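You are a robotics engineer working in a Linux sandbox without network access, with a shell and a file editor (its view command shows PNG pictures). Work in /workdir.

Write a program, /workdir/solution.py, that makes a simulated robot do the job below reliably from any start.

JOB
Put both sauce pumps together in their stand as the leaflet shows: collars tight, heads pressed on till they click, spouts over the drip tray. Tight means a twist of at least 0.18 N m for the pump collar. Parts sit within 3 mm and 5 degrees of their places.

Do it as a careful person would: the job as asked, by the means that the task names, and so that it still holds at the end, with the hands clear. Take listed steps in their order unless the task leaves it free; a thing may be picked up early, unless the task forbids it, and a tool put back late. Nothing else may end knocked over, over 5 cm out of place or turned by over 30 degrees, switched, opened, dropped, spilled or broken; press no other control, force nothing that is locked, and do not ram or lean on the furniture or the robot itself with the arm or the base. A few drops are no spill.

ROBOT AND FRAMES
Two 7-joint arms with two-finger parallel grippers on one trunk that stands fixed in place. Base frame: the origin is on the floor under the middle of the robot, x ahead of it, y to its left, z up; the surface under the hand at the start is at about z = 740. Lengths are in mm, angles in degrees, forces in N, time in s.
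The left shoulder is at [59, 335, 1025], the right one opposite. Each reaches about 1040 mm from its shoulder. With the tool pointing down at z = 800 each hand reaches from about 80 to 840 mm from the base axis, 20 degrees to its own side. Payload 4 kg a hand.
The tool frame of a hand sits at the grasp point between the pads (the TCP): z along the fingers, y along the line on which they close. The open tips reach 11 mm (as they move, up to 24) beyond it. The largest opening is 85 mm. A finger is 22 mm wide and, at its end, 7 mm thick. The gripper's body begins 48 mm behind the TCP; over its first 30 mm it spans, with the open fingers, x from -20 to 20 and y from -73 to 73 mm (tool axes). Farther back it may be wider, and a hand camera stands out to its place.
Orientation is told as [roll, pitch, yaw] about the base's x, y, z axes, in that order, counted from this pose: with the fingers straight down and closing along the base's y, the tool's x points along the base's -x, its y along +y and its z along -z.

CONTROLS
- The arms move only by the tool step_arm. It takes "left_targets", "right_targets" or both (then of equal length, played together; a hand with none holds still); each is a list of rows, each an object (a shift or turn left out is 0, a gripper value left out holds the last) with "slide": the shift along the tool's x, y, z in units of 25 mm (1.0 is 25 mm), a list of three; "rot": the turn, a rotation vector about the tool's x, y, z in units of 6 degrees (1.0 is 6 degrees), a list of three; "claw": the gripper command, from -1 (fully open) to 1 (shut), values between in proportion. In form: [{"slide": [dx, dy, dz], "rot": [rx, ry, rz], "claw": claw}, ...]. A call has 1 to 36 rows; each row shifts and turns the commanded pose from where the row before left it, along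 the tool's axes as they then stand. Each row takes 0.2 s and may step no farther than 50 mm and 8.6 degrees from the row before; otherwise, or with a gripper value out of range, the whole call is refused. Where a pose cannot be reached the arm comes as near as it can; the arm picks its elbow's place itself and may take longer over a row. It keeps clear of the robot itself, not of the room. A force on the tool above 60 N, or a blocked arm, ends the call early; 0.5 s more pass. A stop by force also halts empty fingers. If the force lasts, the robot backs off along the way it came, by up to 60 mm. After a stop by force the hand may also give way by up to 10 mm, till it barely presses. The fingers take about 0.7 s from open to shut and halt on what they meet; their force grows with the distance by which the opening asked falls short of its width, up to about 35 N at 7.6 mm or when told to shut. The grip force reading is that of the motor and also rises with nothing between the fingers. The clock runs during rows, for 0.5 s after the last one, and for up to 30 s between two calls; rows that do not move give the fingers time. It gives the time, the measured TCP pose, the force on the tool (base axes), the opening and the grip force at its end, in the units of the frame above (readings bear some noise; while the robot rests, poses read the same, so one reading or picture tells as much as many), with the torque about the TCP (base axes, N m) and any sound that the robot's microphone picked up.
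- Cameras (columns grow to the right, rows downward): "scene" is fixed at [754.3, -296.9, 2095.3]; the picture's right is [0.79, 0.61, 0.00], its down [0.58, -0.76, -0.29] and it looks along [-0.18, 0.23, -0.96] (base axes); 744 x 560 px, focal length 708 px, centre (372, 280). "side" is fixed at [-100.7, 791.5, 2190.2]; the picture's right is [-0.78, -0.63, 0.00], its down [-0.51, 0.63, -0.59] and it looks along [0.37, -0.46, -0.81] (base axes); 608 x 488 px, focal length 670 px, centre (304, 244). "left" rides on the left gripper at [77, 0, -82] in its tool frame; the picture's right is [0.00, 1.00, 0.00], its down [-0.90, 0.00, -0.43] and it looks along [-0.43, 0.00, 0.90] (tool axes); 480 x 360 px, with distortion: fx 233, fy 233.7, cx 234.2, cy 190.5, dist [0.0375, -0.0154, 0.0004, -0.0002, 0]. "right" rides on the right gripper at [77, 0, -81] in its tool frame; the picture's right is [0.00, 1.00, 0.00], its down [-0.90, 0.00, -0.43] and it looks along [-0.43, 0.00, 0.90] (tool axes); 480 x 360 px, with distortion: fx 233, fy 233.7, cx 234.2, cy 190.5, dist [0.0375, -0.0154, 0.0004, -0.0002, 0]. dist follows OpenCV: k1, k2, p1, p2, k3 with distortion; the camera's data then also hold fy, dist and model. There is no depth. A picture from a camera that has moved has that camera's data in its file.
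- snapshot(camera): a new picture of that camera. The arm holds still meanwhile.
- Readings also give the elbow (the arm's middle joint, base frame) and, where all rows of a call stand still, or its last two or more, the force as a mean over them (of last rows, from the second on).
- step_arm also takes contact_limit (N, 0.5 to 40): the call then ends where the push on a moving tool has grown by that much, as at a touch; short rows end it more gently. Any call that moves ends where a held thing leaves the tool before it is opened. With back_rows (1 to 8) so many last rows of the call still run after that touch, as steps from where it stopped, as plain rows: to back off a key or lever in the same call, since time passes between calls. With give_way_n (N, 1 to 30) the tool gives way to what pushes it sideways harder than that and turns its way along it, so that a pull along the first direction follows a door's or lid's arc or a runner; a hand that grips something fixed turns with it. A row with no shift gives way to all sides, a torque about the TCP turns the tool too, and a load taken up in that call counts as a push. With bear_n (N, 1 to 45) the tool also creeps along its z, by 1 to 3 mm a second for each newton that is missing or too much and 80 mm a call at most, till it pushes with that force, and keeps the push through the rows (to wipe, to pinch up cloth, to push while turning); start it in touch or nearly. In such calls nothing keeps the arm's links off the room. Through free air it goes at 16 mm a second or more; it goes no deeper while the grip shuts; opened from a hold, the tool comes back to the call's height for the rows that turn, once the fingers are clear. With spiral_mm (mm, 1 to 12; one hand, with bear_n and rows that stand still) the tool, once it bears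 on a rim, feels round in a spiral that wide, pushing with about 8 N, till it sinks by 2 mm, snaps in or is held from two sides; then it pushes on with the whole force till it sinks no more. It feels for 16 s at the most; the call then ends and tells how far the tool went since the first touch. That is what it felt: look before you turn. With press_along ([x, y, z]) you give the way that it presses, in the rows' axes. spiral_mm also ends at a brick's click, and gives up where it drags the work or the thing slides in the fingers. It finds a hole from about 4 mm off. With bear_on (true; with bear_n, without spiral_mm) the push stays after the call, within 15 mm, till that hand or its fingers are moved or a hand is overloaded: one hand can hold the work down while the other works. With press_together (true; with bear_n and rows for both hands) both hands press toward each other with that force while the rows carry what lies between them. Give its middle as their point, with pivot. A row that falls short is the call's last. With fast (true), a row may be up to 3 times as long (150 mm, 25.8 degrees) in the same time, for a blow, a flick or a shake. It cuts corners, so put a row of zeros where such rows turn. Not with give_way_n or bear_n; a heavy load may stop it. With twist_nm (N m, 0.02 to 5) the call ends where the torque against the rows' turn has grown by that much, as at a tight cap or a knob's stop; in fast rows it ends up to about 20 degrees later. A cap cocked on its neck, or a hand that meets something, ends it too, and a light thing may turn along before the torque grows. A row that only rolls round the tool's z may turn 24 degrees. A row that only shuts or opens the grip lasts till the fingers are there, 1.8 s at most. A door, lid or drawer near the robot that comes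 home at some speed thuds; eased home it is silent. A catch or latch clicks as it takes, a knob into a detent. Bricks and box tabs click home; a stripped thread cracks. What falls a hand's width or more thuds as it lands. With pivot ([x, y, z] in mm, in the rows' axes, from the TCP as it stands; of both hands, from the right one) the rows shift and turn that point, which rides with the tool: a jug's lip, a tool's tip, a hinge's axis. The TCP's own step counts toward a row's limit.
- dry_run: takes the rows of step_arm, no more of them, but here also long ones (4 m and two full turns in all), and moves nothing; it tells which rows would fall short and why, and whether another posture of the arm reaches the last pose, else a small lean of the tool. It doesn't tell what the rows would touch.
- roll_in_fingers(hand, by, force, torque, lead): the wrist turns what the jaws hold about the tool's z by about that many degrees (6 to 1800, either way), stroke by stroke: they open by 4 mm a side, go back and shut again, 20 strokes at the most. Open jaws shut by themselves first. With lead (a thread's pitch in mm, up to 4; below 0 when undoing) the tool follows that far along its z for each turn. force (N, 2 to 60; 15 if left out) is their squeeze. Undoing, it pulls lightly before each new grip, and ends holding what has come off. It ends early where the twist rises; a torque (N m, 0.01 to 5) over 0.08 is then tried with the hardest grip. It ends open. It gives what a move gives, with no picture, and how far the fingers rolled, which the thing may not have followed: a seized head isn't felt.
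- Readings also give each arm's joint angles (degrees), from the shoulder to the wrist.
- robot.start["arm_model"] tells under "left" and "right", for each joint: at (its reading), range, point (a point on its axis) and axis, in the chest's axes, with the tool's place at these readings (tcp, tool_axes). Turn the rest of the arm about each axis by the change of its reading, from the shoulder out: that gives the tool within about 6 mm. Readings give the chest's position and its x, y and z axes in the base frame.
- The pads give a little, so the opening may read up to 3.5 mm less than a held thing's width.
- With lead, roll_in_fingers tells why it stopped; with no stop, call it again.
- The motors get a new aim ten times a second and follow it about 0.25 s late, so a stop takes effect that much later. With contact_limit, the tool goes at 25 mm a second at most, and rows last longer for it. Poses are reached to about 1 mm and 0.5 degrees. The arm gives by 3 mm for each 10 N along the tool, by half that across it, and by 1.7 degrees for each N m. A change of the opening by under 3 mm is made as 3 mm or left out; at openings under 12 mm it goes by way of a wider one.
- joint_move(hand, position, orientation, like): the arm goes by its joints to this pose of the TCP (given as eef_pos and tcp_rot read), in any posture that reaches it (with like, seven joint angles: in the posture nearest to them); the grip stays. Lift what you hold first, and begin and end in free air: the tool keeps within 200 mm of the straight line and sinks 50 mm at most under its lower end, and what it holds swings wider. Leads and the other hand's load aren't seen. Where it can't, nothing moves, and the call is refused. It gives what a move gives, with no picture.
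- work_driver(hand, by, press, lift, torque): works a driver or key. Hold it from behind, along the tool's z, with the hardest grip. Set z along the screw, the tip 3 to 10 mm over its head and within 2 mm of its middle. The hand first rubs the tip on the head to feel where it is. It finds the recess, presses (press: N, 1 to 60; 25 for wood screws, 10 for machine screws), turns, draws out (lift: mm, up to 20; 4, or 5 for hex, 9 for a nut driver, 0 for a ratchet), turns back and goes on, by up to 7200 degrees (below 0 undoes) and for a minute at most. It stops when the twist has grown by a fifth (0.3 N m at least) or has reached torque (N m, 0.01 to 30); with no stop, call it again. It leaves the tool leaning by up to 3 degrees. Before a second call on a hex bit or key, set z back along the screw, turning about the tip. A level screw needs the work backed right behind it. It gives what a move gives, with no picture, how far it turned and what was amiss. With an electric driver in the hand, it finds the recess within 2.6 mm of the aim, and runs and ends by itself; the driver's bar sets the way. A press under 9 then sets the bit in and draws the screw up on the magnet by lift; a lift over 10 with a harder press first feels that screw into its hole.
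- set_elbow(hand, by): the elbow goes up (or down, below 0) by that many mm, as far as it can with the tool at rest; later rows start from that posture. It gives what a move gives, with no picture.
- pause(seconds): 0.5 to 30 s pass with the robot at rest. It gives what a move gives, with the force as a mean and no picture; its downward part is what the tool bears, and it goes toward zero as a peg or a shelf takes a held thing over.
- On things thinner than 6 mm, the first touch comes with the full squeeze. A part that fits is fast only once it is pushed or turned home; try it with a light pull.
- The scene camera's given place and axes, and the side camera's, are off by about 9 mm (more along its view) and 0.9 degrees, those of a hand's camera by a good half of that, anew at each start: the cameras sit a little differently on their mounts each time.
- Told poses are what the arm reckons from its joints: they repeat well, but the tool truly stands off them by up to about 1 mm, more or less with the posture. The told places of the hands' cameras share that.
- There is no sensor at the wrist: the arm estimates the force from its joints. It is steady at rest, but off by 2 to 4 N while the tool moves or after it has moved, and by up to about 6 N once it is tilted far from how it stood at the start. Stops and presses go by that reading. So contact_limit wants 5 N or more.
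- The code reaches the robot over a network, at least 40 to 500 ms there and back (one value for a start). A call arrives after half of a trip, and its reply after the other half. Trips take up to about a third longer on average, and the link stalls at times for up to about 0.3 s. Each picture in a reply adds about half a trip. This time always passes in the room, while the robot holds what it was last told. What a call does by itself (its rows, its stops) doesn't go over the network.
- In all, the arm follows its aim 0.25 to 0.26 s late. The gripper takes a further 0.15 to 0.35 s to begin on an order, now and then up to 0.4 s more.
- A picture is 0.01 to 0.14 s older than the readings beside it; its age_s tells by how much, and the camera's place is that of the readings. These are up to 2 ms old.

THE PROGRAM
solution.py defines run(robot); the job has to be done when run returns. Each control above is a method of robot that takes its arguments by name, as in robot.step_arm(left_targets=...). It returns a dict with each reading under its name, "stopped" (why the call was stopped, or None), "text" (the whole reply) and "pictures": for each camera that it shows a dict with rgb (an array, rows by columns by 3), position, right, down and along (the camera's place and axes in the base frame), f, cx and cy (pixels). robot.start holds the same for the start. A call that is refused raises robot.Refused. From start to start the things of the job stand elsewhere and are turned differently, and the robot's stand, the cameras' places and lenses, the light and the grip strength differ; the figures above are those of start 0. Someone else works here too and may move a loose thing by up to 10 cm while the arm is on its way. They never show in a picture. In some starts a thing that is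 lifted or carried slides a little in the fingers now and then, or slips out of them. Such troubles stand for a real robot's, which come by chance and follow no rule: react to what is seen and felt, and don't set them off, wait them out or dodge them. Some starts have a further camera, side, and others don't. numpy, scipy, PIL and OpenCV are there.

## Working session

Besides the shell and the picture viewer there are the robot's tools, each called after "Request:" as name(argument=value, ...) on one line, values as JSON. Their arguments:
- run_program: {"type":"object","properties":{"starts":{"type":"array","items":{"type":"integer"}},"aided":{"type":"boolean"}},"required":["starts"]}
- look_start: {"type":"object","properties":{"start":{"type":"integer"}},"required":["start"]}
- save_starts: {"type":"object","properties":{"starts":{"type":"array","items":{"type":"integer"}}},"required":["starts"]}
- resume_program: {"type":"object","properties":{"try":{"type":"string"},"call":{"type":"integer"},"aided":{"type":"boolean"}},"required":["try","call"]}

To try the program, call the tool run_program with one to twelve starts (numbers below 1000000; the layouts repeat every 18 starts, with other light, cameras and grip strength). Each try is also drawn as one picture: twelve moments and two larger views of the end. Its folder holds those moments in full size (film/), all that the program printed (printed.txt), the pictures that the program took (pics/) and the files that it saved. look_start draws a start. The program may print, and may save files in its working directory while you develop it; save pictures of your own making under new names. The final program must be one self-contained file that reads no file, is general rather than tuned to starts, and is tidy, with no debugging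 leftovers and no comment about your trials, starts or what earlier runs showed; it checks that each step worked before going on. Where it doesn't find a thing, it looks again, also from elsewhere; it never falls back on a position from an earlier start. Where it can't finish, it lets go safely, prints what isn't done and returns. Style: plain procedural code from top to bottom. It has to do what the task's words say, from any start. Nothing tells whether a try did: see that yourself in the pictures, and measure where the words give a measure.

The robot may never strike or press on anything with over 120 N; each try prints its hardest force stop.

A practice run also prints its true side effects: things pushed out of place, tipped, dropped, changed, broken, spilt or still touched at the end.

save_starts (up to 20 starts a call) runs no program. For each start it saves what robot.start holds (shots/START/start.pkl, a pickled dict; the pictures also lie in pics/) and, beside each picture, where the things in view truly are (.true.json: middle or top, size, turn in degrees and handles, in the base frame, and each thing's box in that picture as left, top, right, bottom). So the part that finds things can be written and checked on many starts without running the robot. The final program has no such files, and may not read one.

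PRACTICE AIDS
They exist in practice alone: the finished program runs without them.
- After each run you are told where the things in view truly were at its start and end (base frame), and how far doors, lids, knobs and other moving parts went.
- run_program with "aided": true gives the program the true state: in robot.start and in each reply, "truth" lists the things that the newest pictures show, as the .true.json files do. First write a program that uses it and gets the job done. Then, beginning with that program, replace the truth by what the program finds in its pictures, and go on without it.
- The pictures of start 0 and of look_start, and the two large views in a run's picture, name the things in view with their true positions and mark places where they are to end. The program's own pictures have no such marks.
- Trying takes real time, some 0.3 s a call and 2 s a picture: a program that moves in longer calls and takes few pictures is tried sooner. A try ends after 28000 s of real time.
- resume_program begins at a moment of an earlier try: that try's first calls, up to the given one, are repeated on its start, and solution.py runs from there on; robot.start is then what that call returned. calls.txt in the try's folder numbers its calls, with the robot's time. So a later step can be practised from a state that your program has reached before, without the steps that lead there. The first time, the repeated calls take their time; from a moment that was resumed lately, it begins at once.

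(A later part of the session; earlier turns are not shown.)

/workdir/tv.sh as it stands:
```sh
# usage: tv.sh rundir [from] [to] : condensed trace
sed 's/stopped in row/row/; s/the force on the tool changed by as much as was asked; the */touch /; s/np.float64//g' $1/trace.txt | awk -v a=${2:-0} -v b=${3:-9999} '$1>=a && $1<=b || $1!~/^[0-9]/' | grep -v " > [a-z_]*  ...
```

Request:
run_program(starts=[100,101,102,103,104,105,106,107,109], aided=true)

```text
start 100: the program ran to its end; ended at 614 s after 377 calls; force stops 0; side effects: none; picture: runs/015_start100/film.png
truly, at the start (base frame, mm): pump stand middle [493.0, -4.0, 762.0], turned 180.0 degrees; strawberry jar middle [636.0, 297.0, 785.0], turned -176.0 degrees; jar lid middle [522.0, 148.0, 762.0], turned 141.0 degrees; pump barrel middle [544.0, 305.0, 796.0], turned 16.0 degrees; valve ball middle [394.0, 166.0, 757.0], turned 21.0 degrees; pump plunger middle [283.0, 232.0, 801.0], turned 123.0 degrees; chocolate jar middle [605.0, -319.0, 789.0], turned -58.0 degrees; jar lid middle [532.0, -215.0, 762.0], turned -99.0 degrees; pump barrel middle [613.0, -199.0, 796.0], turned 36.0 degrees; valve ball middle [456.0, -202.0, 757.0], turned -166.0 degrees; pump plunger middle [531.0, -393.0, 791.0], turned 107.0 degrees; drip tray middle [266.0, -313.0, 756.0], turned 108.0 degrees; pump collar middle [342.0, 168.0, 763.0], turned 169.0 degrees; pump head middle [309.0, 298.0, 760.0], turned -106.0 degrees; pump collar middle [510.0, -300.0, 763.0], turned -150.0 degrees; pump head middle [408.0, -307.0, 760.0], turned 5.0 degrees
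truly, at the end (base frame, mm): pump stand middle [493.0, -4.0, 762.0], turned 180.0 degrees; strawberry jar middle [542.0, -41.0, 787.0], turned 180.0 degrees; jar lid middle [542.0, -41.0, 832.0], turned 180.0 degrees; pump barrel middle [542.0, -41.0, 806.0], turned -14.0 degrees; valve ball middle [542.0, -41.0, 770.0], turned 73.0 degrees; pump plunger middle [444.0, -39.0, 842.0], turned 101.0 degrees; chocolate jar middle [445.0, -40.0, 787.0], turned -1.0 degrees; jar lid middle [444.0, -39.0, 832.0], turned 179.0 degrees; pump barrel middle [444.0, -38.0, 806.0], turned 52.0 degrees; valve ball middle [444.0, -38.0, 770.0], turned -167.0 degrees; pump plunger middle [541.0, -41.0, 842.0], turned 136.0 degrees; drip tray middle [266.0, -313.0, 756.0], turned 108.0 degrees; pump collar middle [342.0, 168.0, 763.0], turned 169.0 degrees; pump head middle [309.0, 298.0, 760.0], turned -106.0 degrees; pump collar middle [510.0, -300.0, 763.0], turned -150.0 degrees; pump head middle [408.0, -307.0, 760.0], turned 5.0 degrees
Not done: no way was found to bring the plunger to its place
 str:35 cho:27 lid:25 lid:28 bar:29 bar:27 bal:27 bal:31 plu:24 | real 377 cpu 47 calls 378

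start 101: the program ran to its end; ended at 492 s after 275 calls; force stops 0; side effects: none; picture: runs/015_start101/film.png
truly, at the start (base frame, mm): pump stand middle [412.0, 2.0, 762.0], turned -33.0 degrees; strawberry jar middle [545.0, 267.0, 789.0], turned 85.0 degrees; jar lid middle [586.0, 186.0, 762.0], turned 86.0 degrees; pump barrel middle [301.0, 218.0, 796.0], turned 143.0 degrees; valve ball middle [354.0, 195.0, 757.0], turned -138.0 degrees; pump plunger middle [381.0, 303.0, 801.0], turned -89.0 degrees; chocolate jar middle [555.0, -300.0, 789.0], turned -90.0 degrees; jar lid middle [530.0, -201.0, 762.0], turned 20.0 degrees; pump barrel middle [455.0, -310.0, 796.0], turned -90.0 degrees; valve ball middle [475.0, -271.0, 757.0], turned -107.0 degrees; pump plunger middle [456.0, -385.0, 791.0], turned 102.0 degrees; drip tray middle [284.0, -307.0, 759.0], turned -118.0 degrees; pump collar middle [457.0, 401.0, 753.0], turned -170.0 degrees; pump head middle [282.0, 296.0, 760.0], turned -90.0 degrees; pump collar middle [395.0, -212.0, 763.0], turned 127.0 degrees; pump head middle [601.0, -412.0, 753.0], turned -38.0 degrees
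truly, at the end (base frame, mm): pump stand middle [412.0, 2.0, 762.0], turned -33.0 degrees; strawberry jar middle [392.0, 59.0, 787.0], turned -32.0 degrees; jar lid middle [391.0, 59.0, 832.0], turned 148.0 degrees; pump barrel middle [391.0, 59.0, 806.0], turned 142.0 degrees; valve ball middle [354.0, 195.0, 757.0], turned -138.0 degrees; pump plunger middle [381.0, 303.0, 801.0], turned -89.0 degrees; chocolate jar middle [472.0, 8.0, 787.0], turned -33.0 degrees; jar lid middle [473.0, 9.0, 832.0], turned -33.0 degrees; pump barrel middle [472.0, 9.0, 806.0], turned -49.0 degrees; valve ball middle [475.0, -271.0, 757.0], turned -107.0 degrees; pump plunger middle [456.0, -385.0, 791.0], turned 102.0 degrees; drip tray middle [284.0, -307.0, 759.0], turned -118.0 degrees; pump collar middle [457.0, 401.0, 753.0], turned -170.0 degrees; pump head middle [282.0, 296.0, 760.0], turned -90.0 degrees; pump collar middle [395.0, -212.0, 763.0], turned 127.0 degrees; pump head middle [601.0, -412.0, 753.0], turned -38.0 degrees
Not done: no way was found to bring the barrel to its place
 str:40 cho:30 lid:24 lid:30 bar:28 | real 314 cpu 41 calls 276

start 102: the program ran to its end; ended at 757 s after 359 calls; force stops 0; side effects: none; picture: runs/015_start102/film.png
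truly, at the start (base frame, mm): pump stand middle [359.0, 2.0, 762.0], turned -121.0 degrees; strawberry jar middle [524.0, 286.0, 789.0], turned 176.0 degrees; jar lid middle [558.0, 369.0, 758.0], turned 90.0 degrees; pump barrel middle [368.0, 215.0, 796.0], turned -179.0 degrees; valve ball middle [559.0, 81.0, 747.0], turned 15.0 degrees; pump plunger middle [443.0, 218.0, 801.0], turned 43.0 degrees; chocolate jar middle [541.0, -321.0, 789.0], turned -64.0 degrees; jar lid middle [568.0, -187.0, 762.0], turned 56.0 degrees; pump barrel middle [416.0, -390.0, 786.0], turned 87.0 degrees; valve ball middle [424.0, -340.0, 757.0], turned -148.0 degrees; pump plunger middle [465.0, -216.0, 801.0], turned 5.0 degrees; drip tray middle [310.0, -245.0, 759.0], turned -90.0 degrees; pump collar middle [512.0, 200.0, 763.0], turned 159.0 degrees; pump head middle [308.0, 286.0, 763.0], turned 15.0 degrees; pump collar middle [380.0, -180.0, 763.0], turned -90.0 degrees; pump head middle [380.0, -276.0, 763.0], turned 0.0 degrees
truly, at the end (base frame, mm): pump stand middle [359.0, 1.0, 762.0], turned -121.0 degrees; strawberry jar middle [416.0, 23.0, 787.0], turned -121.0 degrees; jar lid middle [368.0, -59.0, 832.0], turned -120.0 degrees; pump barrel middle [417.0, 21.0, 806.0], turned 152.0 degrees; valve ball middle [417.0, 21.0, 770.0], turned 81.0 degrees; pump plunger middle [340.0, 83.0, 761.0], turned 62.0 degrees; chocolate jar middle [368.0, -59.0, 787.0], turned -121.0 degrees; jar lid middle [417.0, 22.0, 832.0], turned 59.0 degrees; pump barrel middle [367.0, -59.0, 806.0], turned 146.0 degrees; pump plunger middle [416.0, 21.0, 842.0], turned 48.0 degrees; drip tray middle [310.0, -245.0, 759.0], turned -90.0 degrees; pump collar middle [512.0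, 200.0, 763.0], turned 159.0 degrees; pump head middle [308.0, 286.0, 763.0], turned 15.0 degrees; pump collar middle [380.0, -180.0, 763.0], turned -90.0 degrees; pump head middle [380.0, -276.0, 763.0], turned 0.0 degrees; pump parts board middle [440.0, -245.0, 759.0], turned -90.0 degrees
Not done: no way was found to bring the plunger to its place
 str:47 cho:33 lid:28 lid:42 bar:31 bar:32 bal:32 bal:29 | real 503 cpu 51 calls 360

start 103: the program ran to its end; ended at 1082 s after 505 calls; force stops 0; side effects: none; picture: runs/015_start103/film.png
truly, at the start (base frame, mm): pump stand middle [511.0, -38.0, 762.0], turned -180.0 degrees; strawberry jar middle [436.0, 213.0, 789.0], turned 86.0 degrees; jar lid middle [504.0, 333.0, 758.0], turned 150.0 degrees; pump barrel middle [348.0, 238.0, 796.0], turned -91.0 degrees; valve ball middle [635.0, 86.0, 747.0], turned 62.0 degrees; pump plunger middle [544.0, 222.0, 801.0], turned -94.0 degrees; chocolate jar middle [651.0, -414.0, 785.0], turned -99.0 degrees; jar lid middle [593.0, -235.0, 762.0], turned -90.0 degrees; pump barrel middle [520.0, -328.0, 796.0], turned -128.0 degrees; valve ball middle [664.0, -326.0, 747.0], turned -82.0 degrees; pump plunger middle [484.0, -252.0, 801.0], turned 96.0 degrees; drip tray middle [377.0, -348.0, 759.0], turned 33.0 degrees; pump collar middle [438.0, 78.0, 760.0], turned 175.0 degrees; pump head middle [320.0, 160.0, 760.0], turned -51.0 degrees; pump collar middle [418.0, -221.0, 763.0], turned -90.0 degrees; pump head middle [536.0, -430.0, 753.0], turned 93.0 degrees
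truly, at the end (base frame, mm): pump stand middle [511.0, -38.0, 762.0], turned -180.0 degrees; strawberry jar middle [559.0, -74.0, 787.0], turned 0.0 degrees; jar lid middle [462.0, -74.0, 832.0], turned -180.0 degrees; pump barrel middle [462.0, -75.0, 806.0], turned -116.0 degrees; valve ball middle [462.0, -75.0, 770.0], turned 87.0 degrees; pump plunger middle [543.0, -140.0, 752.0], turned 104.0 degrees; chocolate jar middle [463.0, -75.0, 787.0], turned -180.0 degrees; jar lid middle [558.0, -73.0, 832.0], turned -180.0 degrees; pump barrel middle [559.0, -72.0, 806.0], turned -119.0 degrees; valve ball middle [559.0, -72.0, 770.0], turned -84.0 degrees; pump plunger middle [558.0, -72.0, 842.0], turned 121.0 degrees; drip tray middle [377.0, -348.0, 759.0], turned 33.0 degrees; pump collar middle [438.0, 78.0, 760.0], turned 175.0 degrees; pump head middle [320.0, 160.0, 760.0], turned -51.0 degrees; pump collar middle [418.0, -221.0, 763.0], turned -90.0 degrees; pump head middle [536.0, -430.0, 753.0], turned 93.0 degrees
Not done: no way was found to bring the plunger to its place
 str:47 cho:38 lid:32 lid:33 bar:89 bar:33 bal:36 bal:35 | real 672 cpu 64 calls 506

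start 104: the program ran to its end; ended at 318 s after 136 calls; force stops 0; side effects: none; picture: runs/015_start104/film.png
truly, at the start (base frame, mm): pump stand middle [622.0, -3.0, 762.0], turned 105.0 degrees; strawberry jar middle [687.0, 322.0, 789.0], turned -150.0 degrees; jar lid middle [516.0, 166.0, 762.0], turned 5.0 degrees; pump barrel middle [555.0, 310.0, 796.0], turned -90.0 degrees; valve ball middle [579.0, 382.0, 747.0], turned 21.0 degrees; pump plunger middle [533.0, 253.0, 801.0], turned -166.0 degrees; chocolate jar middle [685.0, -382.0, 779.0], turned -92.0 degrees; jar lid middle [630.0, -282.0, 762.0], turned -170.0 degrees; pump barrel middle [752.0, -310.0, 753.0], turned 94.0 degrees; valve ball middle [519.0, -334.0, 757.0], turned 100.0 degrees; pump plunger middle [538.0, -234.0, 801.0], turned -125.0 degrees; drip tray middle [385.0, -198.0, 759.0], turned -100.0 degrees; pump collar middle [430.0, 347.0, 763.0], turned -9.0 degrees; pump head middle [395.0, 236.0, 763.0], turned 145.0 degrees; pump collar middle [480.0, -180.0, 763.0], turned -90.0 degrees; pump head middle [532.0, -394.0, 753.0], turned 99.0 degrees
truly, at the end (base frame, mm): pump stand middle [622.0, -3.0, 762.0], turned 105.0 degrees; strawberry jar middle [599.0, -59.0, 787.0], turned -75.0 degrees; jar lid middle [516.0, 166.0, 762.0], turned 5.0 degrees; pump barrel middle [555.0, 310.0, 796.0], turned -90.0 degrees; valve ball middle [579.0, 382.0, 747.0], turned 21.0 degrees; pump plunger middle [533.0, 253.0, 801.0], turned -166.0 degrees; chocolate jar middle [767.0, -410.0, 779.0], turned -92.0 degrees; jar lid middle [630.0, -282.0, 762.0], turned -170.0 degrees; pump barrel middle [752.0, -310.0, 753.0], turned 94.0 degrees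; valve ball middle [519.0, -334.0, 757.0], turned 100.0 degrees; pump plunger middle [538.0, -234.0, 801.0], turned -125.0 degrees; drip tray middle [385.0, -198.0, 759.0], turned -100.0 degrees; pump collar middle [430.0, 347.0, 763.0], turned -9.0 degrees; pump head middle [395.0, 236.0, 763.0], turned 145.0 degrees; pump collar middle [480.0, -180.0, 763.0], turned -90.0 degrees; pump head middle [532.0, -394.0, 753.0], turned 99.0 degrees
Not done: no way was found to bring the chocolate jar to its place
 str:38 | real 204 cpu 36 calls 137

start 105: the program ran to its end; ended at 511 s after 272 calls; force stops 0; side effects: none; picture: runs/015_start105/film.png
truly, at the start (base frame, mm): pump stand middle [500.0, -1.0, 762.0], turned -79.0 degrees; strawberry jar middle [555.0, 300.0, 789.0], turned -90.0 degrees; jar lid middle [503.0, 407.0, 752.0], turned -160.0 degrees; pump barrel middle [455.0, 310.0, 796.0], turned -90.0 degrees; valve ball middle [586.0, 349.0, 757.0], turned -7.0 degrees; pump plunger middle [408.0, 328.0, 801.0], turned -1.0 degrees; chocolate jar middle [550.0, -380.0, 785.0], turned 43.0 degrees; jar lid middle [589.0, -215.0, 762.0], turned 174.0 degrees; pump barrel middle [441.0, -386.0, 786.0], turned 100.0 degrees; valve ball middle [529.0, -215.0, 757.0], turned -100.0 degrees; pump plunger middle [497.0, -264.0, 801.0], turned 3.0 degrees; drip tray middle [310.0, -245.0, 759.0], turned -90.0 degrees; pump collar middle [556.0, 155.0, 763.0], turned 29.0 degrees; pump head middle [358.0, 256.0, 763.0], turned 86.0 degrees; pump collar middle [380.0, -180.0, 763.0], turned -90.0 degrees; pump head middle [380.0, -276.0, 763.0], turned 0.0 degrees
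truly, at the end (base frame, mm): pump stand middle [500.0, -1.0, 762.0], turned -79.0 degrees; strawberry jar middle [528.0, 54.0, 787.0], turned -79.0 degrees; jar lid middle [547.0, -40.0, 832.0], turned 101.0 degrees; pump barrel middle [527.0, 55.0, 806.0], turned -127.0 degrees; valve ball middle [586.0, 349.0, 757.0], turned -7.0 degrees; pump plunger middle [408.0, 328.0, 801.0], turned -1.0 degrees; chocolate jar middle [546.0, -40.0, 787.0], turned 101.0 degrees; jar lid middle [527.0, 54.0, 832.0], turned -79.0 degrees; pump barrel middle [547.0, -40.0, 806.0], turned 126.0 degrees; valve ball middle [529.0, -215.0, 757.0], turned -100.0 degrees; pump plunger middle [497.0, -264.0, 801.0], turned 3.0 degrees; drip tray middle [310.0, -245.0, 759.0], turned -90.0 degrees; pump collar middle [556.0, 155.0, 763.0], turned 29.0 degrees; pump head middle [358.0, 256.0, 763.0], turned 86.0 degrees; pump collar middle [380.0, -180.0, 763.0], turned -90.0 degrees; pump head middle [380.0, -276.0, 763.0], turned 0.0 degrees
Not done: no way was found to bring the barrel to its place
 str:42 cho:29 lid:29 lid:32 bar:28 | real 345 cpu 43 calls 273

start 106: the program ran to its end; ended at 543 s after 266 calls; force stops 0; side effects: none; picture: runs/015_start106/film.png
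truly, at the start (base frame, mm): pump stand middle [502.0, -62.0, 762.0], turned -93.0 degrees; strawberry jar middle [608.0, 265.0, 786.0], turned -96.0 degrees; jar lid middle [512.0, 109.0, 762.0], turned -65.0 degrees; pump barrel middle [457.0, 199.0, 796.0], turned 48.0 degrees; valve ball middle [380.0, 102.0, 757.0], turned -26.0 degrees; pump plunger middle [316.0, 211.0, 801.0], turned -114.0 degrees; chocolate jar middle [590.0, -444.0, 784.0], turned -158.0 degrees; jar lid middle [584.0, -292.0, 762.0], turned 4.0 degrees; pump barrel middle [393.0, -322.0, 796.0], turned 175.0 degrees; valve ball middle [513.0, -352.0, 757.0], turned 179.0 degrees; pump plunger middle [366.0, -372.0, 801.0], turned 163.0 degrees; drip tray middle [284.0, -199.0, 759.0], turned -116.0 degrees; pump collar middle [517.0, 335.0, 753.0], turned -160.0 degrees; pump head middle [366.0, 214.0, 763.0], turned 179.0 degrees; pump collar middle [390.0, -270.0, 763.0], turned -97.0 degrees; pump head middle [430.0, -449.0, 753.0], turned -99.0 degrees
truly, at the end (base frame, mm): pump stand middle [502.0, -62.0, 762.0], turned -93.0 degrees; strawberry jar middle [542.0, -16.0, 787.0], turned -93.0 degrees; jar lid middle [542.0, -16.0, 832.0], turned -93.0 degrees; pump barrel middle [457.0, 199.0, 796.0], turned 48.0 degrees; valve ball middle [380.0, 102.0, 757.0], turned -26.0 degrees; pump plunger middle [316.0, 211.0, 801.0], turned -114.0 degrees; chocolate jar middle [536.0, -111.0, 787.0], turned 87.0 degrees; jar lid middle [536.0, -112.0, 832.0], turned 87.0 degrees; pump barrel middle [393.0, -322.0, 796.0], turned 175.0 degrees; valve ball middle [513.0, -352.0, 757.0], turned 179.0 degrees; pump plunger middle [366.0, -372.0, 801.0], turned 163.0 degrees; drip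 tray middle [284.0, -199.0, 759.0], turned -116.0 degrees; pump collar middle [517.0, 335.0, 753.0], turned -160.0 degrees; pump head middle [366.0, 214.0, 763.0], turned 179.0 degrees; pump collar middle [390.0, -270.0, 763.0], turned -97.0 degrees; pump head middle [430.0, -449.0, 753.0], turned -99.0 degrees
Not done: no way was found to bring the lid to its place
 str:42 cho:36 lid:29 | real 340 cpu 40 calls 267

start 107: the program ran to its end; ended at 838 s after 365 calls; force stops 0; side effects: none; picture: runs/015_start107/film.png
truly, at the start (base frame, mm): pump stand middle [558.0, -5.0, 762.0], turned 167.0 degrees; strawberry jar middle [730.0, 289.0, 786.0], turned 62.0 degrees; jar lid middle [674.0, 186.0, 762.0], turned -110.0 degrees; pump barrel middle [425.0, 316.0, 796.0], turned 93.0 degrees; valve ball middle [423.0, 142.0, 757.0], turned -103.0 degrees; pump plunger middle [489.0, 323.0, 801.0], turned 149.0 degrees; chocolate jar middle [661.0, -367.0, 786.0], turned -48.0 degrees; jar lid middle [669.0, -227.0, 762.0], turned -58.0 degrees; pump barrel middle [551.0, -399.0, 786.0], turned -32.0 degrees; valve ball middle [555.0, -199.0, 757.0], turned -24.0 degrees; pump plunger middle [554.0, -239.0, 801.0], turned -91.0 degrees; drip tray middle [381.0, -281.0, 759.0], turned -88.0 degrees; pump collar middle [498.0, 132.0, 761.0], turned 83.0 degrees; pump head middle [386.0, 232.0, 763.0], turned 14.0 degrees; pump collar middle [484.0, -161.0, 763.0], turned -11.0 degrees; pump head middle [478.0, -268.0, 763.0], turned -1.0 degrees
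truly, at the end (base frame, mm): pump stand middle [558.0, -5.0, 762.0], turned 167.0 degrees; strawberry jar middle [597.0, -51.0, 787.0], turned -14.0 degrees; jar lid middle [504.0, -29.0, 832.0], turned 167.0 degrees; pump barrel middle [504.0, -29.0, 806.0], turned 63.0 degrees; valve ball middle [597.0, -51.0, 770.0], turned -133.0 degrees; pump plunger middle [503.0, -29.0, 842.0], turned 111.0 degrees; chocolate jar middle [504.0, -30.0, 787.0], turned -13.0 degrees; jar lid middle [597.0, -51.0, 832.0], turned -15.0 degrees; drip tray middle [381.0, -281.0, 759.0], turned -88.0 degrees; pump collar middle [504.0, -29.0, 846.0], turned 102.0 degrees; pump head middle [512.0, 6.0, 894.0], turned 166.0 degrees; pump collar middle [597.0, -51.0, 846.0], turned -84.0 degrees; pump head middle [605.0, -16.0, 895.0], turned 167.0 degrees; pump parts board middle [540.0, 245.0, 759.0], turned -90.0 degrees; pump parts board middle [539.0, -239.0, 759.0], turned -91.0 degrees
Not done: no way was found to bring the head to its place
 str:46 cho:35 lid:26 lid:33 bar:33 bar:32 bal:32 bal:37 plu:27 plu:32 col:119 col:108 hea:43 | real 578 cpu 45 calls 366

start 109: the program ran to its end; ended at 1080 s after 555 calls; force stops 0; side effects: none; picture: runs/015_start109/film.png
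truly, at the start (base frame, mm): pump stand middle [482.0, -4.0, 762.0], turned -21.0 degrees; strawberry jar middle [595.0, 313.0, 789.0], turned 51.0 degrees; jar lid middle [476.0, 385.0, 754.0], turned -77.0 degrees; pump barrel middle [655.0, 156.0, 753.0], turned -111.0 degrees; valve ball middle [318.0, 193.0, 757.0], turned -103.0 degrees; pump plunger middle [507.0, 301.0, 801.0], turned -19.0 degrees; chocolate jar middle [619.0, -333.0, 787.0], turned 82.0 degrees; jar lid middle [523.0, -239.0, 762.0], turned -4.0 degrees; pump barrel middle [589.0, -216.0, 796.0], turned 156.0 degrees; valve ball middle [375.0, -308.0, 757.0], turned -54.0 degrees; pump plunger middle [435.0, -241.0, 801.0], turned 28.0 degrees; drip tray middle [300.0, -291.0, 759.0], turned -75.0 degrees; pump collar middle [458.0, 147.0, 763.0], turned -169.0 degrees; pump head middle [315.0, 290.0, 763.0], turned 136.0 degrees; pump collar middle [380.0, -180.0, 763.0], turned -90.0 degrees; pump head middle [440.0, -391.0, 753.0], turned 65.0 degrees
truly, at the end (base frame, mm): pump stand middle [482.0, -4.0, 762.0], turned -21.0 degrees; strawberry jar middle [451.0, 49.0, 787.0], turned -21.0 degrees; jar lid middle [450.0, 50.0, 832.0], turned 159.0 degrees; pump barrel middle [450.0, 50.0, 806.0], turned 76.0 degrees; valve ball middle [318.0, 194.0, 757.0], turned -103.0 degrees; pump plunger middle [507.0, 304.0, 801.0], turned -19.0 degrees; chocolate jar middle [540.0, 15.0, 787.0], turned 160.0 degrees; jar lid middle [541.0, 15.0, 832.0], turned -20.0 degrees; pump barrel middle [541.0, 15.0, 806.0], turned 179.0 degrees; valve ball middle [375.0, -308.0, 757.0], turned -54.0 degrees; pump plunger middle [435.0, -241.0, 801.0], turned 28.0 degrees; drip tray middle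 [300.0, -291.0, 759.0], turned -75.0 degrees; pump collar middle [458.0, 150.0, 763.0], turned -169.0 degrees; pump head middle [315.0, 292.0, 763.0], turned 136.0 degrees; pump collar middle [380.0, -180.0, 763.0], turned -90.0 degrees; pump head middle [440.0, -391.0, 753.0], turned 65.0 degrees
Not done: no way was found to bring the barrel to its place
 str:42 cho:91 lid:63 lid:29 bar:26 | real 655 cpu 88 calls 556
```

```bash
cd /workdir && for s in 100 101 105 106 107 109; do echo "--- $s"; ./tv.sh runs/015_start$s | awk '/== install/{n=NR} {l[NR]=$0} END{c=0; for(i=n;i<=NR;i++){print l[i]; if(l[i]~/take_stock missing/) break}}' | grep -v "pick True\|carry True" | tail -7; done; grep -h ball_inside runs/015*/trace.txt | grep "<" | awk '{print $6}' | tr '\n' ' '
```

```text
--- 100
 241 p71   388.5   in hand True moved(tool) [ 0.5 -0.5 -0.7] [ 0.1  0.3 -0.1] w 10.9 plunger [417.5  -9.7 962.4] yaw 135 tilt 0.3 sc 0.67 | err [ 0.5 -0.7  0.4] tyaw 102.0 ttilt 1
 241 p71   388.5   < refit True barrel [444.  -40.3 807.6] yaw 180 tilt 0.8 sc 0.70 | err [ 0.  -1.3  1.6] tyaw 52.0 ttilt 0 
 244 p72   391.0   in hand True moved(tool) [ 0.4  0.1 -0.7] [ 0.1 -0.3  0.1] w 10.9 plunger [444.7 -39.6 913.1] yaw 135 tilt 0.2 sc 0.57 | err [ 0.7 -0.6  1.1] tyaw 101.0 ttilt 1
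 245 p72   391.0   ! step_arm left {'contact_limit': 6} row 9 (left hand): touch c [] [443.4, -39.1, 888.2] F [-1.0, -0.9, 2.9] w 10.9
 245 p72   395.0 < insert True w 10.9 23.7 
 248 p73   397.5 < refit True plunger [445.8 -41.2 845.6] yaw 180 tilt 2.1 sc 0.60 | err [ 1.8 -2.2  3.6] tyaw 101.0 ttilt 0 
 248 p73   397.5 > take_stock missing ['plunger']
--- 101
 161 p50   287.0   < refit True barrel [300.6 218.8 797.3] yaw 150 tilt 1.0 sc 0.84 | err [-0.4  0.8  1.3] tyaw 143.0 ttilt 0 
 166 p51   295.8   in hand True moved(tool) [ 0.4  0.3 -0.6] [-0.6  0.4 -0. ] w 29.6 barrel [358.4  79.  919.3] yaw 147 tilt 0.9 sc 0.66 | err [ 0.4 -0.   1.3] tyaw 140.0 ttilt 1
 166 p51   295.8   < refit True lid [392.   59.  830.3] yaw -33 tilt 1.2 sc 0.98 | err [-0.   0.  -1.7] tyaw 148.0 ttilt 0 
 169 p52   298.1   in hand True moved(tool) [ 0.8 -0.1 -0.1] [-0.1  0.5 -0. ] w 29.6 barrel [392.4  58.7 896.2] yaw 147 tilt 0.6 sc 0.64 | err [ 0.4 -0.3  1.2] tyaw 140.0 ttilt 0
 170 p52   302.6 < insert True w 29.6 42.8 
 173 p53   305.5 < refit True barrel [392.2  58.7 807.9] yaw -33 tilt 0.7 sc 0.69 | err [ 1.2 -0.3  1.9] tyaw 142.0 ttilt 0 
 173 p53   305.5 > take_stock missing ['barrel']
--- 105
 158 p50   297.3   < refit True barrel [455.5 310.1 796.3] yaw 180 tilt 1.2 sc 0.81 | err [0.5 0.1 0.3] tyaw -90.0 ttilt 0 
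 163 p51   306.7   in hand True moved(tool) [-0.6 -0.1  0. ] [ 0.2 -1.1 -0. ] w 29.9 barrel [492.4  79.7 919.4] yaw 146 tilt 1.1 sc 0.64 | err [-0.6  0.7 -0.6] tyaw -124.0 ttilt 1
 163 p51   306.7   < refit True lid [527.1  55.  829.9] yaw -79 tilt 1.0 sc 0.84 | err [ 0.1  1.  -2.1] tyaw -79.0 ttilt 0 
 166 p52   309.5   in hand True moved(tool) [ 0.4 -0.  -0.3] [0.  0.3 0. ] w 29.9 barrel [526.9  54.4 895.7] yaw 146 tilt 0.2 sc 0.62 | err [-0.1  0.4 -0.3] tyaw -124.0 ttilt 0
 167 p52   314.1 < insert True w 29.9 42.3 
 170 p53   316.9 < refit True barrel [529.1  54.2 807. ] yaw -79 tilt 1.3 sc 0.67 | err [ 2.1 -0.8  1. ] tyaw -127.0 ttilt 0 
 170 p53   316.9 > take_stock missing ['barrel']
--- 106
 118 p39   252.2   < refit True ball [ 513.8 -350.5  756.3] yaw 0 tilt 0.0 sc 1.17 | err [ 0.8  1.5 -0.7] tyaw 179.0 ttilt 0 
 120 p40   254.2   < refit True lid [ 584.4 -291.2  760.8] yaw -176 tilt 1.8 sc 0.94 | err [ 0.4  0.8 -1.2] tyaw 4.0 ttilt 0 
 120 p40   254.2   < refit True ball [ 512.7 -351.2  756.2] yaw 0 tilt 0.0 sc 1.14 | err [-0.3  0.8 -0.8] tyaw 179.0 ttilt 0 
 120 p40   254.2   < refit True lid [ 584.5 -291.1  760.9] yaw -176 tilt 1.3 sc 0.98 | err [ 0.5  0.9 -1.1] tyaw 4.0 ttilt 0 
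 124 p40   260.4   ! step_arm right {} row 7 (right hand): the held thing left the tool; the commanded pose is now the ['heard: thud'] [572.5, -254.3, 907.7] F [-2.7, 0.9, 0.8] w 0.0
 125 p40   263.8 < carry False w 45.2 0.0 
 127 p40   267.0 > take_stock missing ['lid']
--- 107
 344 p93   777.6   ! step_arm left {'bear_n': 10, 'spiral_mm': 4} None [] [502.9, -24.1, 921.7] F [0.9, -0.8, 8.5] w 33.1
 344 p93   795.0 < insert True w 33.1 46.1 
 345 p93   795.0   ! step_arm left {'bear_n': 18} None [] [503.0, -24.4, 920.5] F [0.1, 0.9, 17.2] w 33.1
 346 p93   797.4   ! step_arm left {'bear_n': 24} None ['heard: snap'] [503.3, -25.6, 916.6] F [-2.1, 2.0, 24.1] w 33.1
 346 p93   799.8 < press_home True w 33.1 46.1 
 349 p94   803.7 < refit True head [511.5   7.3 894.6] yaw 166 tilt 0.2 sc 0.70 | err [-0.5  1.3  0.6] tyaw 166.0 ttilt 2 
 349 p94   803.7 > take_stock missing ['head']
--- 109
 238 p70   486.3   ! step_arm left {'bear_n': 10, 'spiral_mm': 4} None [] [448.7, 66.2, 926.6] F [0.9, -0.8, 6.2] w 28.5
 240 p71   504.4   in hand True moved(tool) [-2.1  0.6 -6.6] [-0.2  8.1 -0.3] w 28.5 barrel [451.3  57.9 895.7] yaw -96 tilt 8.9 sc 0.45 | err [ 0.3 -1.1 -7.3] tyaw 157.0 ttilt 13
 241 p71   504.4   ! step_arm left {'contact_limit': 6} row 5 (left hand): touch c [] [450.9, 64.7, 924.2] F [0.7, 1.5, -1.4] w 28.5
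 242 p71   506.6   ! step_arm left {'bear_n': 10, 'spiral_mm': 4} None [] [449.2, 64.6, 919.5] F [1.8, -0.7, 4.5] w 28.5
 242 p71   523.8 < insert False w 28.5 42.8 
 243 p71   523.8 ! step_arm left {} None ['heard: thud'] [449.5, 64.6, 919.6] F [0.6, 2.3, -4.0] w 42.5
 244 p71   526.7 > take_stock missing ['barrel']
0.51627773 0.42888865 0.26258057 0.19792804 0.262692 0.5026077 0.74813247 0.23647667 
```

```bash
cd /workdir && for s in 102 103; do echo "--- $s"; ./tv.sh runs/015_start$s | awk '/== install plunger/{n=NR} {l[NR]=$0} END{c=0; for(i=n;i<=NR;i++){print l[i]}}' | grep -v "pick True\|carry True\|refit \(True\|None\) \(head\|collar\|tray\)" | cut -c1-190; done
```

```text
--- 102
 207 p63   410.1 == install plunger
 208 p63   410.1 < make_plan right price 0.4 tilt 0 w 11  at [ 467.4 -216.4  802.5] 
 211 p64   415.8   < refit True plunger [ 466.7 -216.4  800.3] yaw -157 tilt 1.3 sc 0.68 | err [ 1.7 -0.4 -0.7] tyaw 5.0 ttilt 0 
 213 p65   417.6   < refit True plunger [ 466.5 -216.5  800.1] yaw -157 tilt 1.8 sc 0.70 | err [ 1.5 -0.5 -0.9] tyaw 5.0 ttilt 0 
 213 p65   417.6   < refit True plunger [ 466.6 -216.4  799.7] yaw -157 tilt 2.3 sc 0.69 | err [ 1.6 -0.4 -1.3] tyaw 5.0 ttilt 0 
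 218 p66   427.4   in hand True moved(tool) [-1.9  0.7 -0.9] [-1.3 -3.7 -0.7] w 10.8 plunger [389.3  -6.8 925. ] yaw -135 tilt 3.7 sc 0.43 | err [ 0.3 -1.8 -1. ] tyaw 25.0 ttilt 2
 218 p66   427.4   < refit True barrel [418.5  22.3 806.8] yaw -121 tilt 0.3 sc 0.95 | err [ 1.5 -1.7  0.8] tyaw 149.0 ttilt 0 
 221 p67   430.5   in hand True moved(tool) [ 0.2 -0.5 -0.7] [ 0.9 -0.3  0.5] w 10.8 plunger [418.7  23.  912.5] yaw -136 tilt 0.9 sc 0.40 | err [-0.3 -1.   0.5] tyaw 25.0 ttilt 2
 222 p67   430.5   ! step_arm right {'contact_limit': 6} row 9 (right hand): touch [] [418.2, 22.0, 887.0] F [-1.5, 1.4, 1.3] w 10.8
 222 p67   435.1 < insert True w 42.8 10.8 
 225 p68   438.1 < refit True plunger [421.   23.3 843.2] yaw -121 tilt 1.8 sc 0.63 | err [ 2.  -0.7  1.2] tyaw 25.0 ttilt 0 
 225 p68   438.1 > take_stock missing ['plunger']
 241 p75   468.8   < refit True plunger [444.1 217.7 800.6] yaw 6 tilt 0.9 sc 0.72 | err [ 1.1 -0.3 -0.4] tyaw 43.0 ttilt 0 
 241 p75   468.8   < search plunger [ 706.7 -188.5  761.3] yaw -8 tilt 83.8 sc 0.47 | err [ 287.7 -212.5  -80.7] tyaw 25.0 ttilt 0 
 257 p82   502.5   < refit True plunger [442.6 218.  800.6] yaw 6 tilt 0.3 sc 0.77 | err [-0.4 -0.  -0.4] tyaw 43.0 ttilt 0 
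 257 p82   502.5   < search plunger [ 706.4 -183.8  761.9] yaw -10 tilt 81.6 sc 0.45 | err [ 287.4 -207.8  -80.1] tyaw 25.0 ttilt 0 
 274 p89   536.3   < refit True plunger [444.4 218.  800.3] yaw 6 tilt 0.8 sc 0.71 | err [ 1.4 -0.  -0.7] tyaw 43.0 ttilt 0 
 274 p89   536.3   < search plunger [ 700.9 -196.3  758. ] yaw -10 tilt 85.4 sc 0.54 | err [ 281.9 -220.3  -84. ] tyaw 25.0 ttilt 0 
 291 p96   570.1   < refit True plunger [442.4 217.9 801.1] yaw 6 tilt 0.2 sc 0.81 | err [-0.6 -0.1  0.1] tyaw 43.0 ttilt 0 
 291 p96   570.1   < search plunger [ 700.9 -196.3  758. ] yaw -10 tilt 85.4 sc 0.54 | err [ 281.9 -220.3  -84. ] tyaw 25.0 ttilt 0 
 308 p103  605.6   < refit True plunger [444.5 217.7 801. ] yaw 6 tilt 0.3 sc 0.78 | err [ 1.5 -0.3  0. ] tyaw 43.0 ttilt 0 
 308 p103  605.6   < search plunger [413.7 275.3 761.7] yaw 25 tilt 84.4 sc 1.01 | err [-29.3  57.3 -39.3] tyaw 43.0 ttilt 0 
 308 p103  605.6 < take_stock missing [] cpu 11
 310 p103  611.3 < make_plan left price 0.4 tilt 0 w 11  at [444.5 217.7 802.1] 
 313 p104  616.4   < refit True plunger [442.2 218.  800.2] yaw 156 tilt 0.2 sc 0.77 | err [-0.8  0.  -0.8] tyaw 43.0 ttilt 0 
 313 p104  616.4   < refit False plunger [413.7 275.3 761.7] yaw 25 tilt 84.4 sc 0.04 | err [-29.3  57.3 -39.3] tyaw 43.0 ttilt 0 
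 315 p105  618.2   < refit True plunger [442.5 217.7 799.4] yaw 156 tilt 1.8 sc 0.74 | err [-0.5 -0.3 -1.6] tyaw 43.0 ttilt 0 
 315 p105  618.2   < refit False plunger [413.7 275.3 761.7] yaw 25 tilt 84.4 sc 0.03 | err [-29.3  57.3 -39.3] tyaw 43.0 ttilt 0 
 315 p105  618.2   < refit True plunger [443.  217.5 799.2] yaw 156 tilt 3.4 sc 0.76 | err [-0.  -0.5 -1.8] tyaw 43.0 ttilt 0 
 320 p106  627.6   in hand True moved(tool) [-1.2  0.5 -0.7] [ 0.1 -2.6  0.1] w 10.8 plunger [389.5  51.4 924.7] yaw 134 tilt 2.7 sc 0.61 | err [-1.5  0.4 -1.3] tyaw 21.0 ttilt 4
 320 p106  627.6   < refit True barrel [418.4  21.3 807.1] yaw -121 tilt 0.2 sc 0.71 | err [ 0.4 -2.7  1.1] tyaw 148.0 ttilt 0 
 323 p107  630.8   in hand True moved(tool) [-1.7 -0.  -0.1] [ 0.4 -3.4  0.1] w 10.8 plunger [416.9  23.2 911.8] yaw 134 tilt 3.5 sc 0.53 | err [-0.1 -0.8 -1.2] tyaw 20.0 ttilt 8
 324 p107  630.8   ! step_arm left {'contact_limit': 6} row 3 (left hand): touch c [] [417.7, 22.5, 954.8] F [-1.5, 1.0, -0.1] w 10.8
 326 p108  634.0   in hand True moved(tool) [-3.   0.5 -0.5] [-0.9 -7.5 -1.4] w 10.8 plunger [416.2  24.6 911.3] yaw 135 tilt 8.0 sc 0.60 | err [-0.8 -0.4 -1.7] tyaw 20.0 ttilt 12
 327 p108  634.0   ! step_arm left {'contact_limit': 6} row 2 (left hand): touch c [] [415.7, 25.9, 954.0] F [-2.8, 0.9, 0.1] w 10.8
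 328 p108  636.0   ! step_arm left {'bear_n': 10, 'spiral_mm': 4} row 4 (left hand): it sank and bears again, or is held from two sides; the comm [] [413.3, 34.2, 928.5] F [-1.9, 1.8, -1.1] 
 330 p109  652.3   in hand True moved(tool) [-12.   -0.5  -5. ] [  0.6 -23.7   1.9] w 10.8 plunger [410.7  31.6 913.7] yaw 133 tilt 23.6 sc 0.26 | err [-5.3  6.6 -0.3] tyaw 19.0 ttilt 13
 331 p109  652.3   ! step_arm left {'contact_limit': 6} row 3 (left hand): touch c [] [413.6, 28.1, 954.1] F [-2.5, 2.1, 0.3] w 10.8
 332 p109  654.6   ! step_arm left {'bear_n': 10, 'spiral_mm': 4} None [] [404.7, 28.8, 950.6] F [-2.5, 1.6, 7.4] w 10.8
 334 p110  673.6   in hand True moved(tool) [-0.5 -0.1  1.7] [ 0.1 -9.6 -0.4] w 10.8 plunger [415.6  23.  907. ] yaw 134 tilt 10.3 sc 0.71 | err [-0.4 -0.  -3. ] tyaw 19.0 ttilt 10
 335 p110  673.6   ! step_arm left {'contact_limit': 6} row 4 (left hand): touch c [] [408.2, 33.1, 950.8] F [-4.4, 0.5, 2.0] w 10.8
 336 p110  676.3   ! step_arm left {'bear_n': 10, 'spiral_mm': 4} row 4 (left hand): it sank and bears again, or is held from two sides; the comm [] [401.0, 40.2, 925.2] F [-2.5, 1.2, 1.4] w
 338 p111  692.6   in hand True moved(tool) [ 7.  -0.5  4. ] [0.3 7.9 0.2] w 10.8 plunger [424.4  15.7 913.6] yaw 134 tilt 7.8 sc 0.59 | err [ 10.4 -10.3   0.6] tyaw 20.0 ttilt 13
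 339 p111  692.6   ! step_arm left {'contact_limit': 6} row 5 (left hand): touch c [] [405.8, 35.5, 928.6] F [-1.4, -0.1, 0.3] w 10.8
 340 p111  695.9   ! step_arm left {'bear_n': 10, 'spiral_mm': 4} None [] [406.9, 35.6, 927.8] F [-4.1, 0.0, 8.4] w 10.8
 340 p111  713.3 < insert False w 10.8 85.2 
 342 p111  716.9 > take_stock missing ['plunger']
 358 p118  749.2   < refit False plunger [413.7 275.3 761.7] yaw 25 tilt 84.4 sc 0.04 | err [ 73.7 192.3   0.7] tyaw 62.0 ttilt 89 
 358 p118  749.2   < search plunger [ 353.1 -101.   758.4] yaw -121 tilt 92.5 sc 1.15 | err [ -62.9 -122.   -83.6] tyaw 48.0 ttilt 0 
 358 p118  749.2 < take_stock missing [] cpu 2
 358 p118  749.2 < make_plan NONE cpu 2
--- 103
 239 p72   484.9 == install plunger
 241 p72   489.8 < make_plan right price 0.4 tilt 0 w 11  at [ 484.7 -252.1  802.4] 
 244 p73   494.4   < refit True plunger [ 483.9 -252.2  800.3] yaw -165 tilt 0.6 sc 0.71 | err [-0.1 -0.2 -0.7] tyaw 96.0 ttilt 0 
 246 p74   496.3   < refit True plunger [ 484.2 -252.4  799.4] yaw -165 tilt 1.0 sc 0.76 | err [ 0.2 -0.4 -1.6] tyaw 96.0 ttilt 0 
 246 p74   496.3   < refit True plunger [ 483.9 -252.4  798.9] yaw -165 tilt 1.0 sc 0.73 | err [-0.1 -0.4 -2.1] tyaw 96.0 ttilt 0 
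 251 p75   505.8   in hand True moved(tool) [-0.5  0.9 -0.8] [-1.1 -0.1 -0.2] w 10.9 plunger [525.1 -96.4 925.2] yaw -150 tilt 0.8 sc 0.62 | err [ 0.1 -0.4 -1.8] tyaw 111.0 ttilt 1
 251 p75   505.8   < refit True barrel [560.6 -75.9 807.6] yaw -180 tilt 0.9 sc 0.80 | err [1.6 0.1 1.6] tyaw -119.0 ttilt 0 
 254 p76   509.3   in hand True moved(tool) [ 0.4 -0.2 -0.6] [-0.  -0.1  0. ] w 10.9 plunger [560.  -76.2 912.5] yaw -150 tilt 0.4 sc 0.55 | err [-0.  -0.2 -1.5] tyaw 111.0 ttilt 1
 255 p76   509.3   ! step_arm right {'contact_limit': 6} row 9 (right hand): touch [] [560.3, -75.5, 886.5] F [1.9, -0.8, 1.6] w 10.9
 255 p76   514.2 < insert True w 27.7 10.9 
 258 p77   517.4 < refit True plunger [562.6 -75.1 844.2] yaw -180 tilt 1.9 sc 0.64 | err [ 2.6 -0.1  2.2] tyaw 111.0 ttilt 0 
 258 p77   517.4 > take_stock missing ['plunger']
 274 p84   549.1   < refit True plunger [543.9 221.1 801.1] yaw -0 tilt 0.2 sc 0.74 | err [-0.1 -0.9  0.1] tyaw -94.0 ttilt 0 
 274 p84   549.1   < search plunger [ 802.9 -255.4  785.2] yaw -1 tilt 11.9 sc 0.43 | err [ 242.9 -180.4  -56.8] tyaw 111.0 ttilt 0 
 291 p91   586.3   < refit True plunger [542.8 222.5 800.9] yaw -0 tilt 0.8 sc 0.69 | err [-1.2  0.5 -0.1] tyaw -94.0 ttilt 0 
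 291 p91   586.3   < search plunger [766.7 158.9 799.1] yaw -0 tilt 1.4 sc 0.40 | err [222.7 -63.1  -1.9] tyaw -94.0 ttilt 0 
 308 p98   621.3   < refit True plunger [544.  221.7 800.9] yaw -0 tilt 0.7 sc 0.73 | err [ 0.  -0.3 -0.1] tyaw -94.0 ttilt 0 
 308 p98   621.3   < search plunger [ 768.2 -254.7  802.6] yaw -0 tilt 6.6 sc 0.49 | err [ 208.2 -179.7  -39.4] tyaw 111.0 ttilt 0 
 325 p105  656.3   < refit True plunger [542.9 222.8 800.3] yaw -0 tilt 0.6 sc 0.65 | err [-1.1  0.8 -0.7] tyaw -94.0 ttilt 0 
 325 p105  656.3   < search plunger [ 768.2 -254.7  802.6] yaw -0 tilt 6.6 sc 0.49 | err [ 208.2 -179.7  -39.4] tyaw 111.0 ttilt 0 
 342 p112  692.7   < refit True plunger [543.7 222.4 800.1] yaw 0 tilt 0.7 sc 0.67 | err [-0.3  0.4 -0.9] tyaw -94.0 ttilt 0 
 342 p112  692.7   < search plunger [263.   63.7 770. ] yaw -178 tilt 94.7 sc 0.59 | err [-281.  -158.3  -31. ] tyaw -94.0 ttilt 0 
 342 p112  692.7 < take_stock missing [] cpu 10
 344 p112  698.5 < make_plan left price 1.0 tilt 0 w 11  at [543.7 222.4 801.1] 
 348 p113  705.9   < refit True plunger [541.7 221.7 798.5] yaw 165 tilt 0.9 sc 0.66 | err [-2.3 -0.3 -2.5] tyaw -94.0 ttilt 0 
 350 p114  707.9   < refit True plunger [541.7 221.5 797.9] yaw 165 tilt 1.6 sc 0.57 | err [-2.3 -0.5 -3.1] tyaw -94.0 ttilt 0 
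 350 p114  707.9   < refit True plunger [541.5 221.6 797.2] yaw 165 tilt 2.0 sc 0.62 | err [-2.5 -0.4 -3.8] tyaw -94.0 ttilt 0 
 355 p115  717.9   in hand True moved(tool) [ 0.3  0.1 -1.5] [ 0.6 -1.4 -0.1] w 10.9 plunger [530.9 -48.3 925.2] yaw 135 tilt 1.3 sc 0.56 | err [-2.1  0.7 -1.8] tyaw -124.0 ttilt 2
 355 p115  717.9   < refit True barrel [557.9 -75.3 807.6] yaw -180 tilt 1.0 sc 0.51 | err [-1.1 -0.3  1.6] tyaw -119.0 ttilt 0 
 358 p116  721.2   in hand True moved(tool) [-1.5 -0.  -0.2] [ 0.5 -3.2  0.5] w 10.9 plunger [556.2 -74.  911.9] yaw 135 tilt 3.5 sc 0.50 | err [-1.8  1.  -2.1] tyaw -124.0 ttilt 4
 359 p116  721.2   ! step_arm left {'contact_limit': 6} row 3 (left hand): touch c [] [556.8, -73.0, 952.4] F [-0.5, -0.1, 2.6] w 10.9
 361 p117  724.8   in hand True moved(tool) [-0.8  0.2 -0.2] [-0.1 -1.2 -0. ] w 10.9 plunger [555.7 -75.3 911.8] yaw 135 tilt 1.3 sc 0.41 | err [-0.3 -0.3 -2.2] tyaw -124.0 ttilt 8
 362 p117  724.8   ! step_arm left {'contact_limit': 6} row 3 (left hand): touch c [] [556.0, -73.1, 952.2] F [0.0, 1.0, 4.3] w 10.9
 363 p117  727.1   ! step_arm left {'bear_n': 10, 'spiral_mm': 4} row 4 (left hand): it sank and bears again, or is held from two sides; the comm [] [550.3, -69.9, 927.0] F [-0.7, 1.8, 3.8] 
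 365 p118  743.7   in hand True moved(tool) [-3.4  0.5 -0.8] [-0.3 -9.1 -0.2] w 10.9 plunger [554.9 -73.1 912.2] yaw 135 tilt 9.1 sc 0.48 | err [-1.1 -0.1 -2.8] tyaw -123.0 ttilt 12
 366 p118  743.7   ! step_arm left {'contact_limit': 6} row 4 (left hand): touch c [] [552.8, -69.8, 951.3] F [-3.4, 2.3, 2.0] w 10.9
 367 p118  746.2   ! step_arm left {'bear_n': 10, 'spiral_mm': 4} None [] [551.6, -82.0, 949.4] F [-1.3, 0.8, 9.7] w 10.9
 369 p119  765.0   in hand True moved(tool) [-0.8 -0.1 -0.3] [ 0.6 -4.   2. ] w 10.9 plunger [553.9 -76.4 908.2] yaw 133 tilt 4.3 sc 0.65 | err [-2.1  0.6 -2.8] tyaw -124.0 ttilt 5
 370 p119  765.0   ! step_arm left {'contact_limit': 6} row 3 (left hand): touch c [] [551.2, -70.4, 950.8] F [-1.6, -0.2, 1.2] w 10.9
 371 p119  767.3   ! step_arm left {'bear_n': 10, 'spiral_mm': 4} None [] [552.5, -73.9, 949.7] F [-3.5, 1.4, 10.1] w 10.9
 373 p120  786.1   in hand True moved(tool) [ 0.5  0.4 -0. ] [-0.6  2.  -2. ] w 11.2 plunger [557.4 -77.1 908.7] yaw 137 tilt 2.6 sc 0.36 | err [-0.6 -0.1 -2.3] tyaw -119.0 ttilt 3
 374 p120  786.1   ! step_arm left {'contact_limit': 6} row 3 (left hand): touch c [] [553.1, -69.8, 953.0] F [-2.0, -1.0, 4.6] w 11.2
 375 p120  788.4   ! step_arm left {'bear_n': 10, 'spiral_mm': 4} None [] [556.6, -72.4, 950.8] F [-5.5, -0.1, 10.1] w 11.2
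 375 p120  805.9 < insert False w 11.2 84.8 
 377 p120  809.9 > take_stock missing ['plunger']
 394 p127  843.5   < refit False plunger [263.   63.7 770. ] yaw -178 tilt 94.7 sc 0.26 | err [-295.   135.7  -72. ] tyaw 121.0 ttilt 0 
 394 p127  843.5   < search plunger [ 546.6 -125.3  777.3] yaw 102 tilt 88.4 sc 0.67 | err [ 3.6 14.7 25.3] tyaw 104.0 ttilt 84 
 394 p127  843.5 < take_stock missing [] 
 395 p127  843.5 < make_plan left price 6.3 tilt 90 w 11  at [263.   64.7 770. ] 
 398 p128  854.2   < refit False plunger [263.   63.7 770. ] yaw -164 tilt 94.7 sc 0.34 | err [-295.   135.7  -72. ] tyaw 121.0 ttilt 0 
 400 p129  856.6   < refit False plunger [263.   63.7 770. ] yaw -164 tilt 94.7 sc 0.30 | err [-295.   135.7  -72. ] tyaw 121.0 ttilt 0 
 400 p129  856.6   < refit False plunger [263.   63.7 770. ] yaw -164 tilt 94.7 sc 0.22 | err [-295.   135.7  -72. ] tyaw 121.0 ttilt 0 
 404 p129  864.8 < pick False w 24.1 84.8 
 404 p129  864.8 > take_stock missing ['plunger']
 420 p136  898.9   < refit None plunger [ 546.6 -125.3  777.3] yaw 102 tilt 88.4 sc 0.67 | err [ 3.6 14.7 25.3] tyaw 104.0 ttilt 84 
 420 p136  898.9   < search plunger [766.7 158.7 799. ] yaw -0 tilt 1.4 sc 0.42 | err [208.7 230.7 -43. ] tyaw 121.0 ttilt 0 
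 436 p143  932.6   < refit False plunger [ 546.6 -125.3  777.3] yaw 102 tilt 88.4 sc 0.28 | err [ 3.6 14.7 25.3] tyaw 104.0 ttilt 84 
 436 p143  932.6   < search plunger [766.7 158.7 799. ] yaw -0 tilt 1.4 sc 0.42 | err [208.7 230.7 -43. ] tyaw 121.0 ttilt 0 
 453 p150  967.8   < refit False plunger [ 546.6 -125.3  777.3] yaw 102 tilt 88.4 sc 0.36 | err [ 3.6 14.7 25.3] tyaw 104.0 ttilt 84 
 453 p150  967.8   < search plunger [734.3 324.4 790.3] yaw 1 tilt 13.0 sc 0.35 | err [176.3 396.4 -51.7] tyaw 121.0 ttilt 0 
 470 p157 1003.1   < refit False plunger [ 546.6 -125.3  777.3] yaw 102 tilt 88.4 sc 0.31 | err [ 3.6 14.7 25.3] tyaw 104.0 ttilt 84 
 470 p157 1003.1   < search plunger [ 767.3 -246.4  788.5] yaw 1 tilt 15.4 sc 0.40 | err [ 224.3 -106.4   36.5] tyaw 104.0 ttilt 84 
 487 p164 1039.4   < refit None plunger [ 546.6 -125.3  777.3] yaw 102 tilt 88.4 sc 0.31 | err [ 3.6 14.7 25.3] tyaw 104.0 ttilt 84 
 487 p164 1039.4   < search plunger [727.1 278.9 795.1] yaw 6 tilt 2.6 sc 0.36 | err [169.1 350.9 -46.9] tyaw 121.0 ttilt 0 
 504 p171 1075.0   < refit False plunger [ 546.6 -125.3  777.3] yaw 102 tilt 88.4 sc 0.31 | err [ 3.6 14.7 25.3] tyaw 104.0 ttilt 84 
 504 p171 1075.0   < search plunger [ 756.2 -148.8  800.9] yaw 1 tilt 13.6 sc 0.38 | err [198.2 -76.8 -41.1] tyaw 121.0 ttilt 0 
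 504 p171 1075.0 < take_stock missing ['plunger'] cpu 12
 504 p171 1075.0 < make_plan NONE 
```

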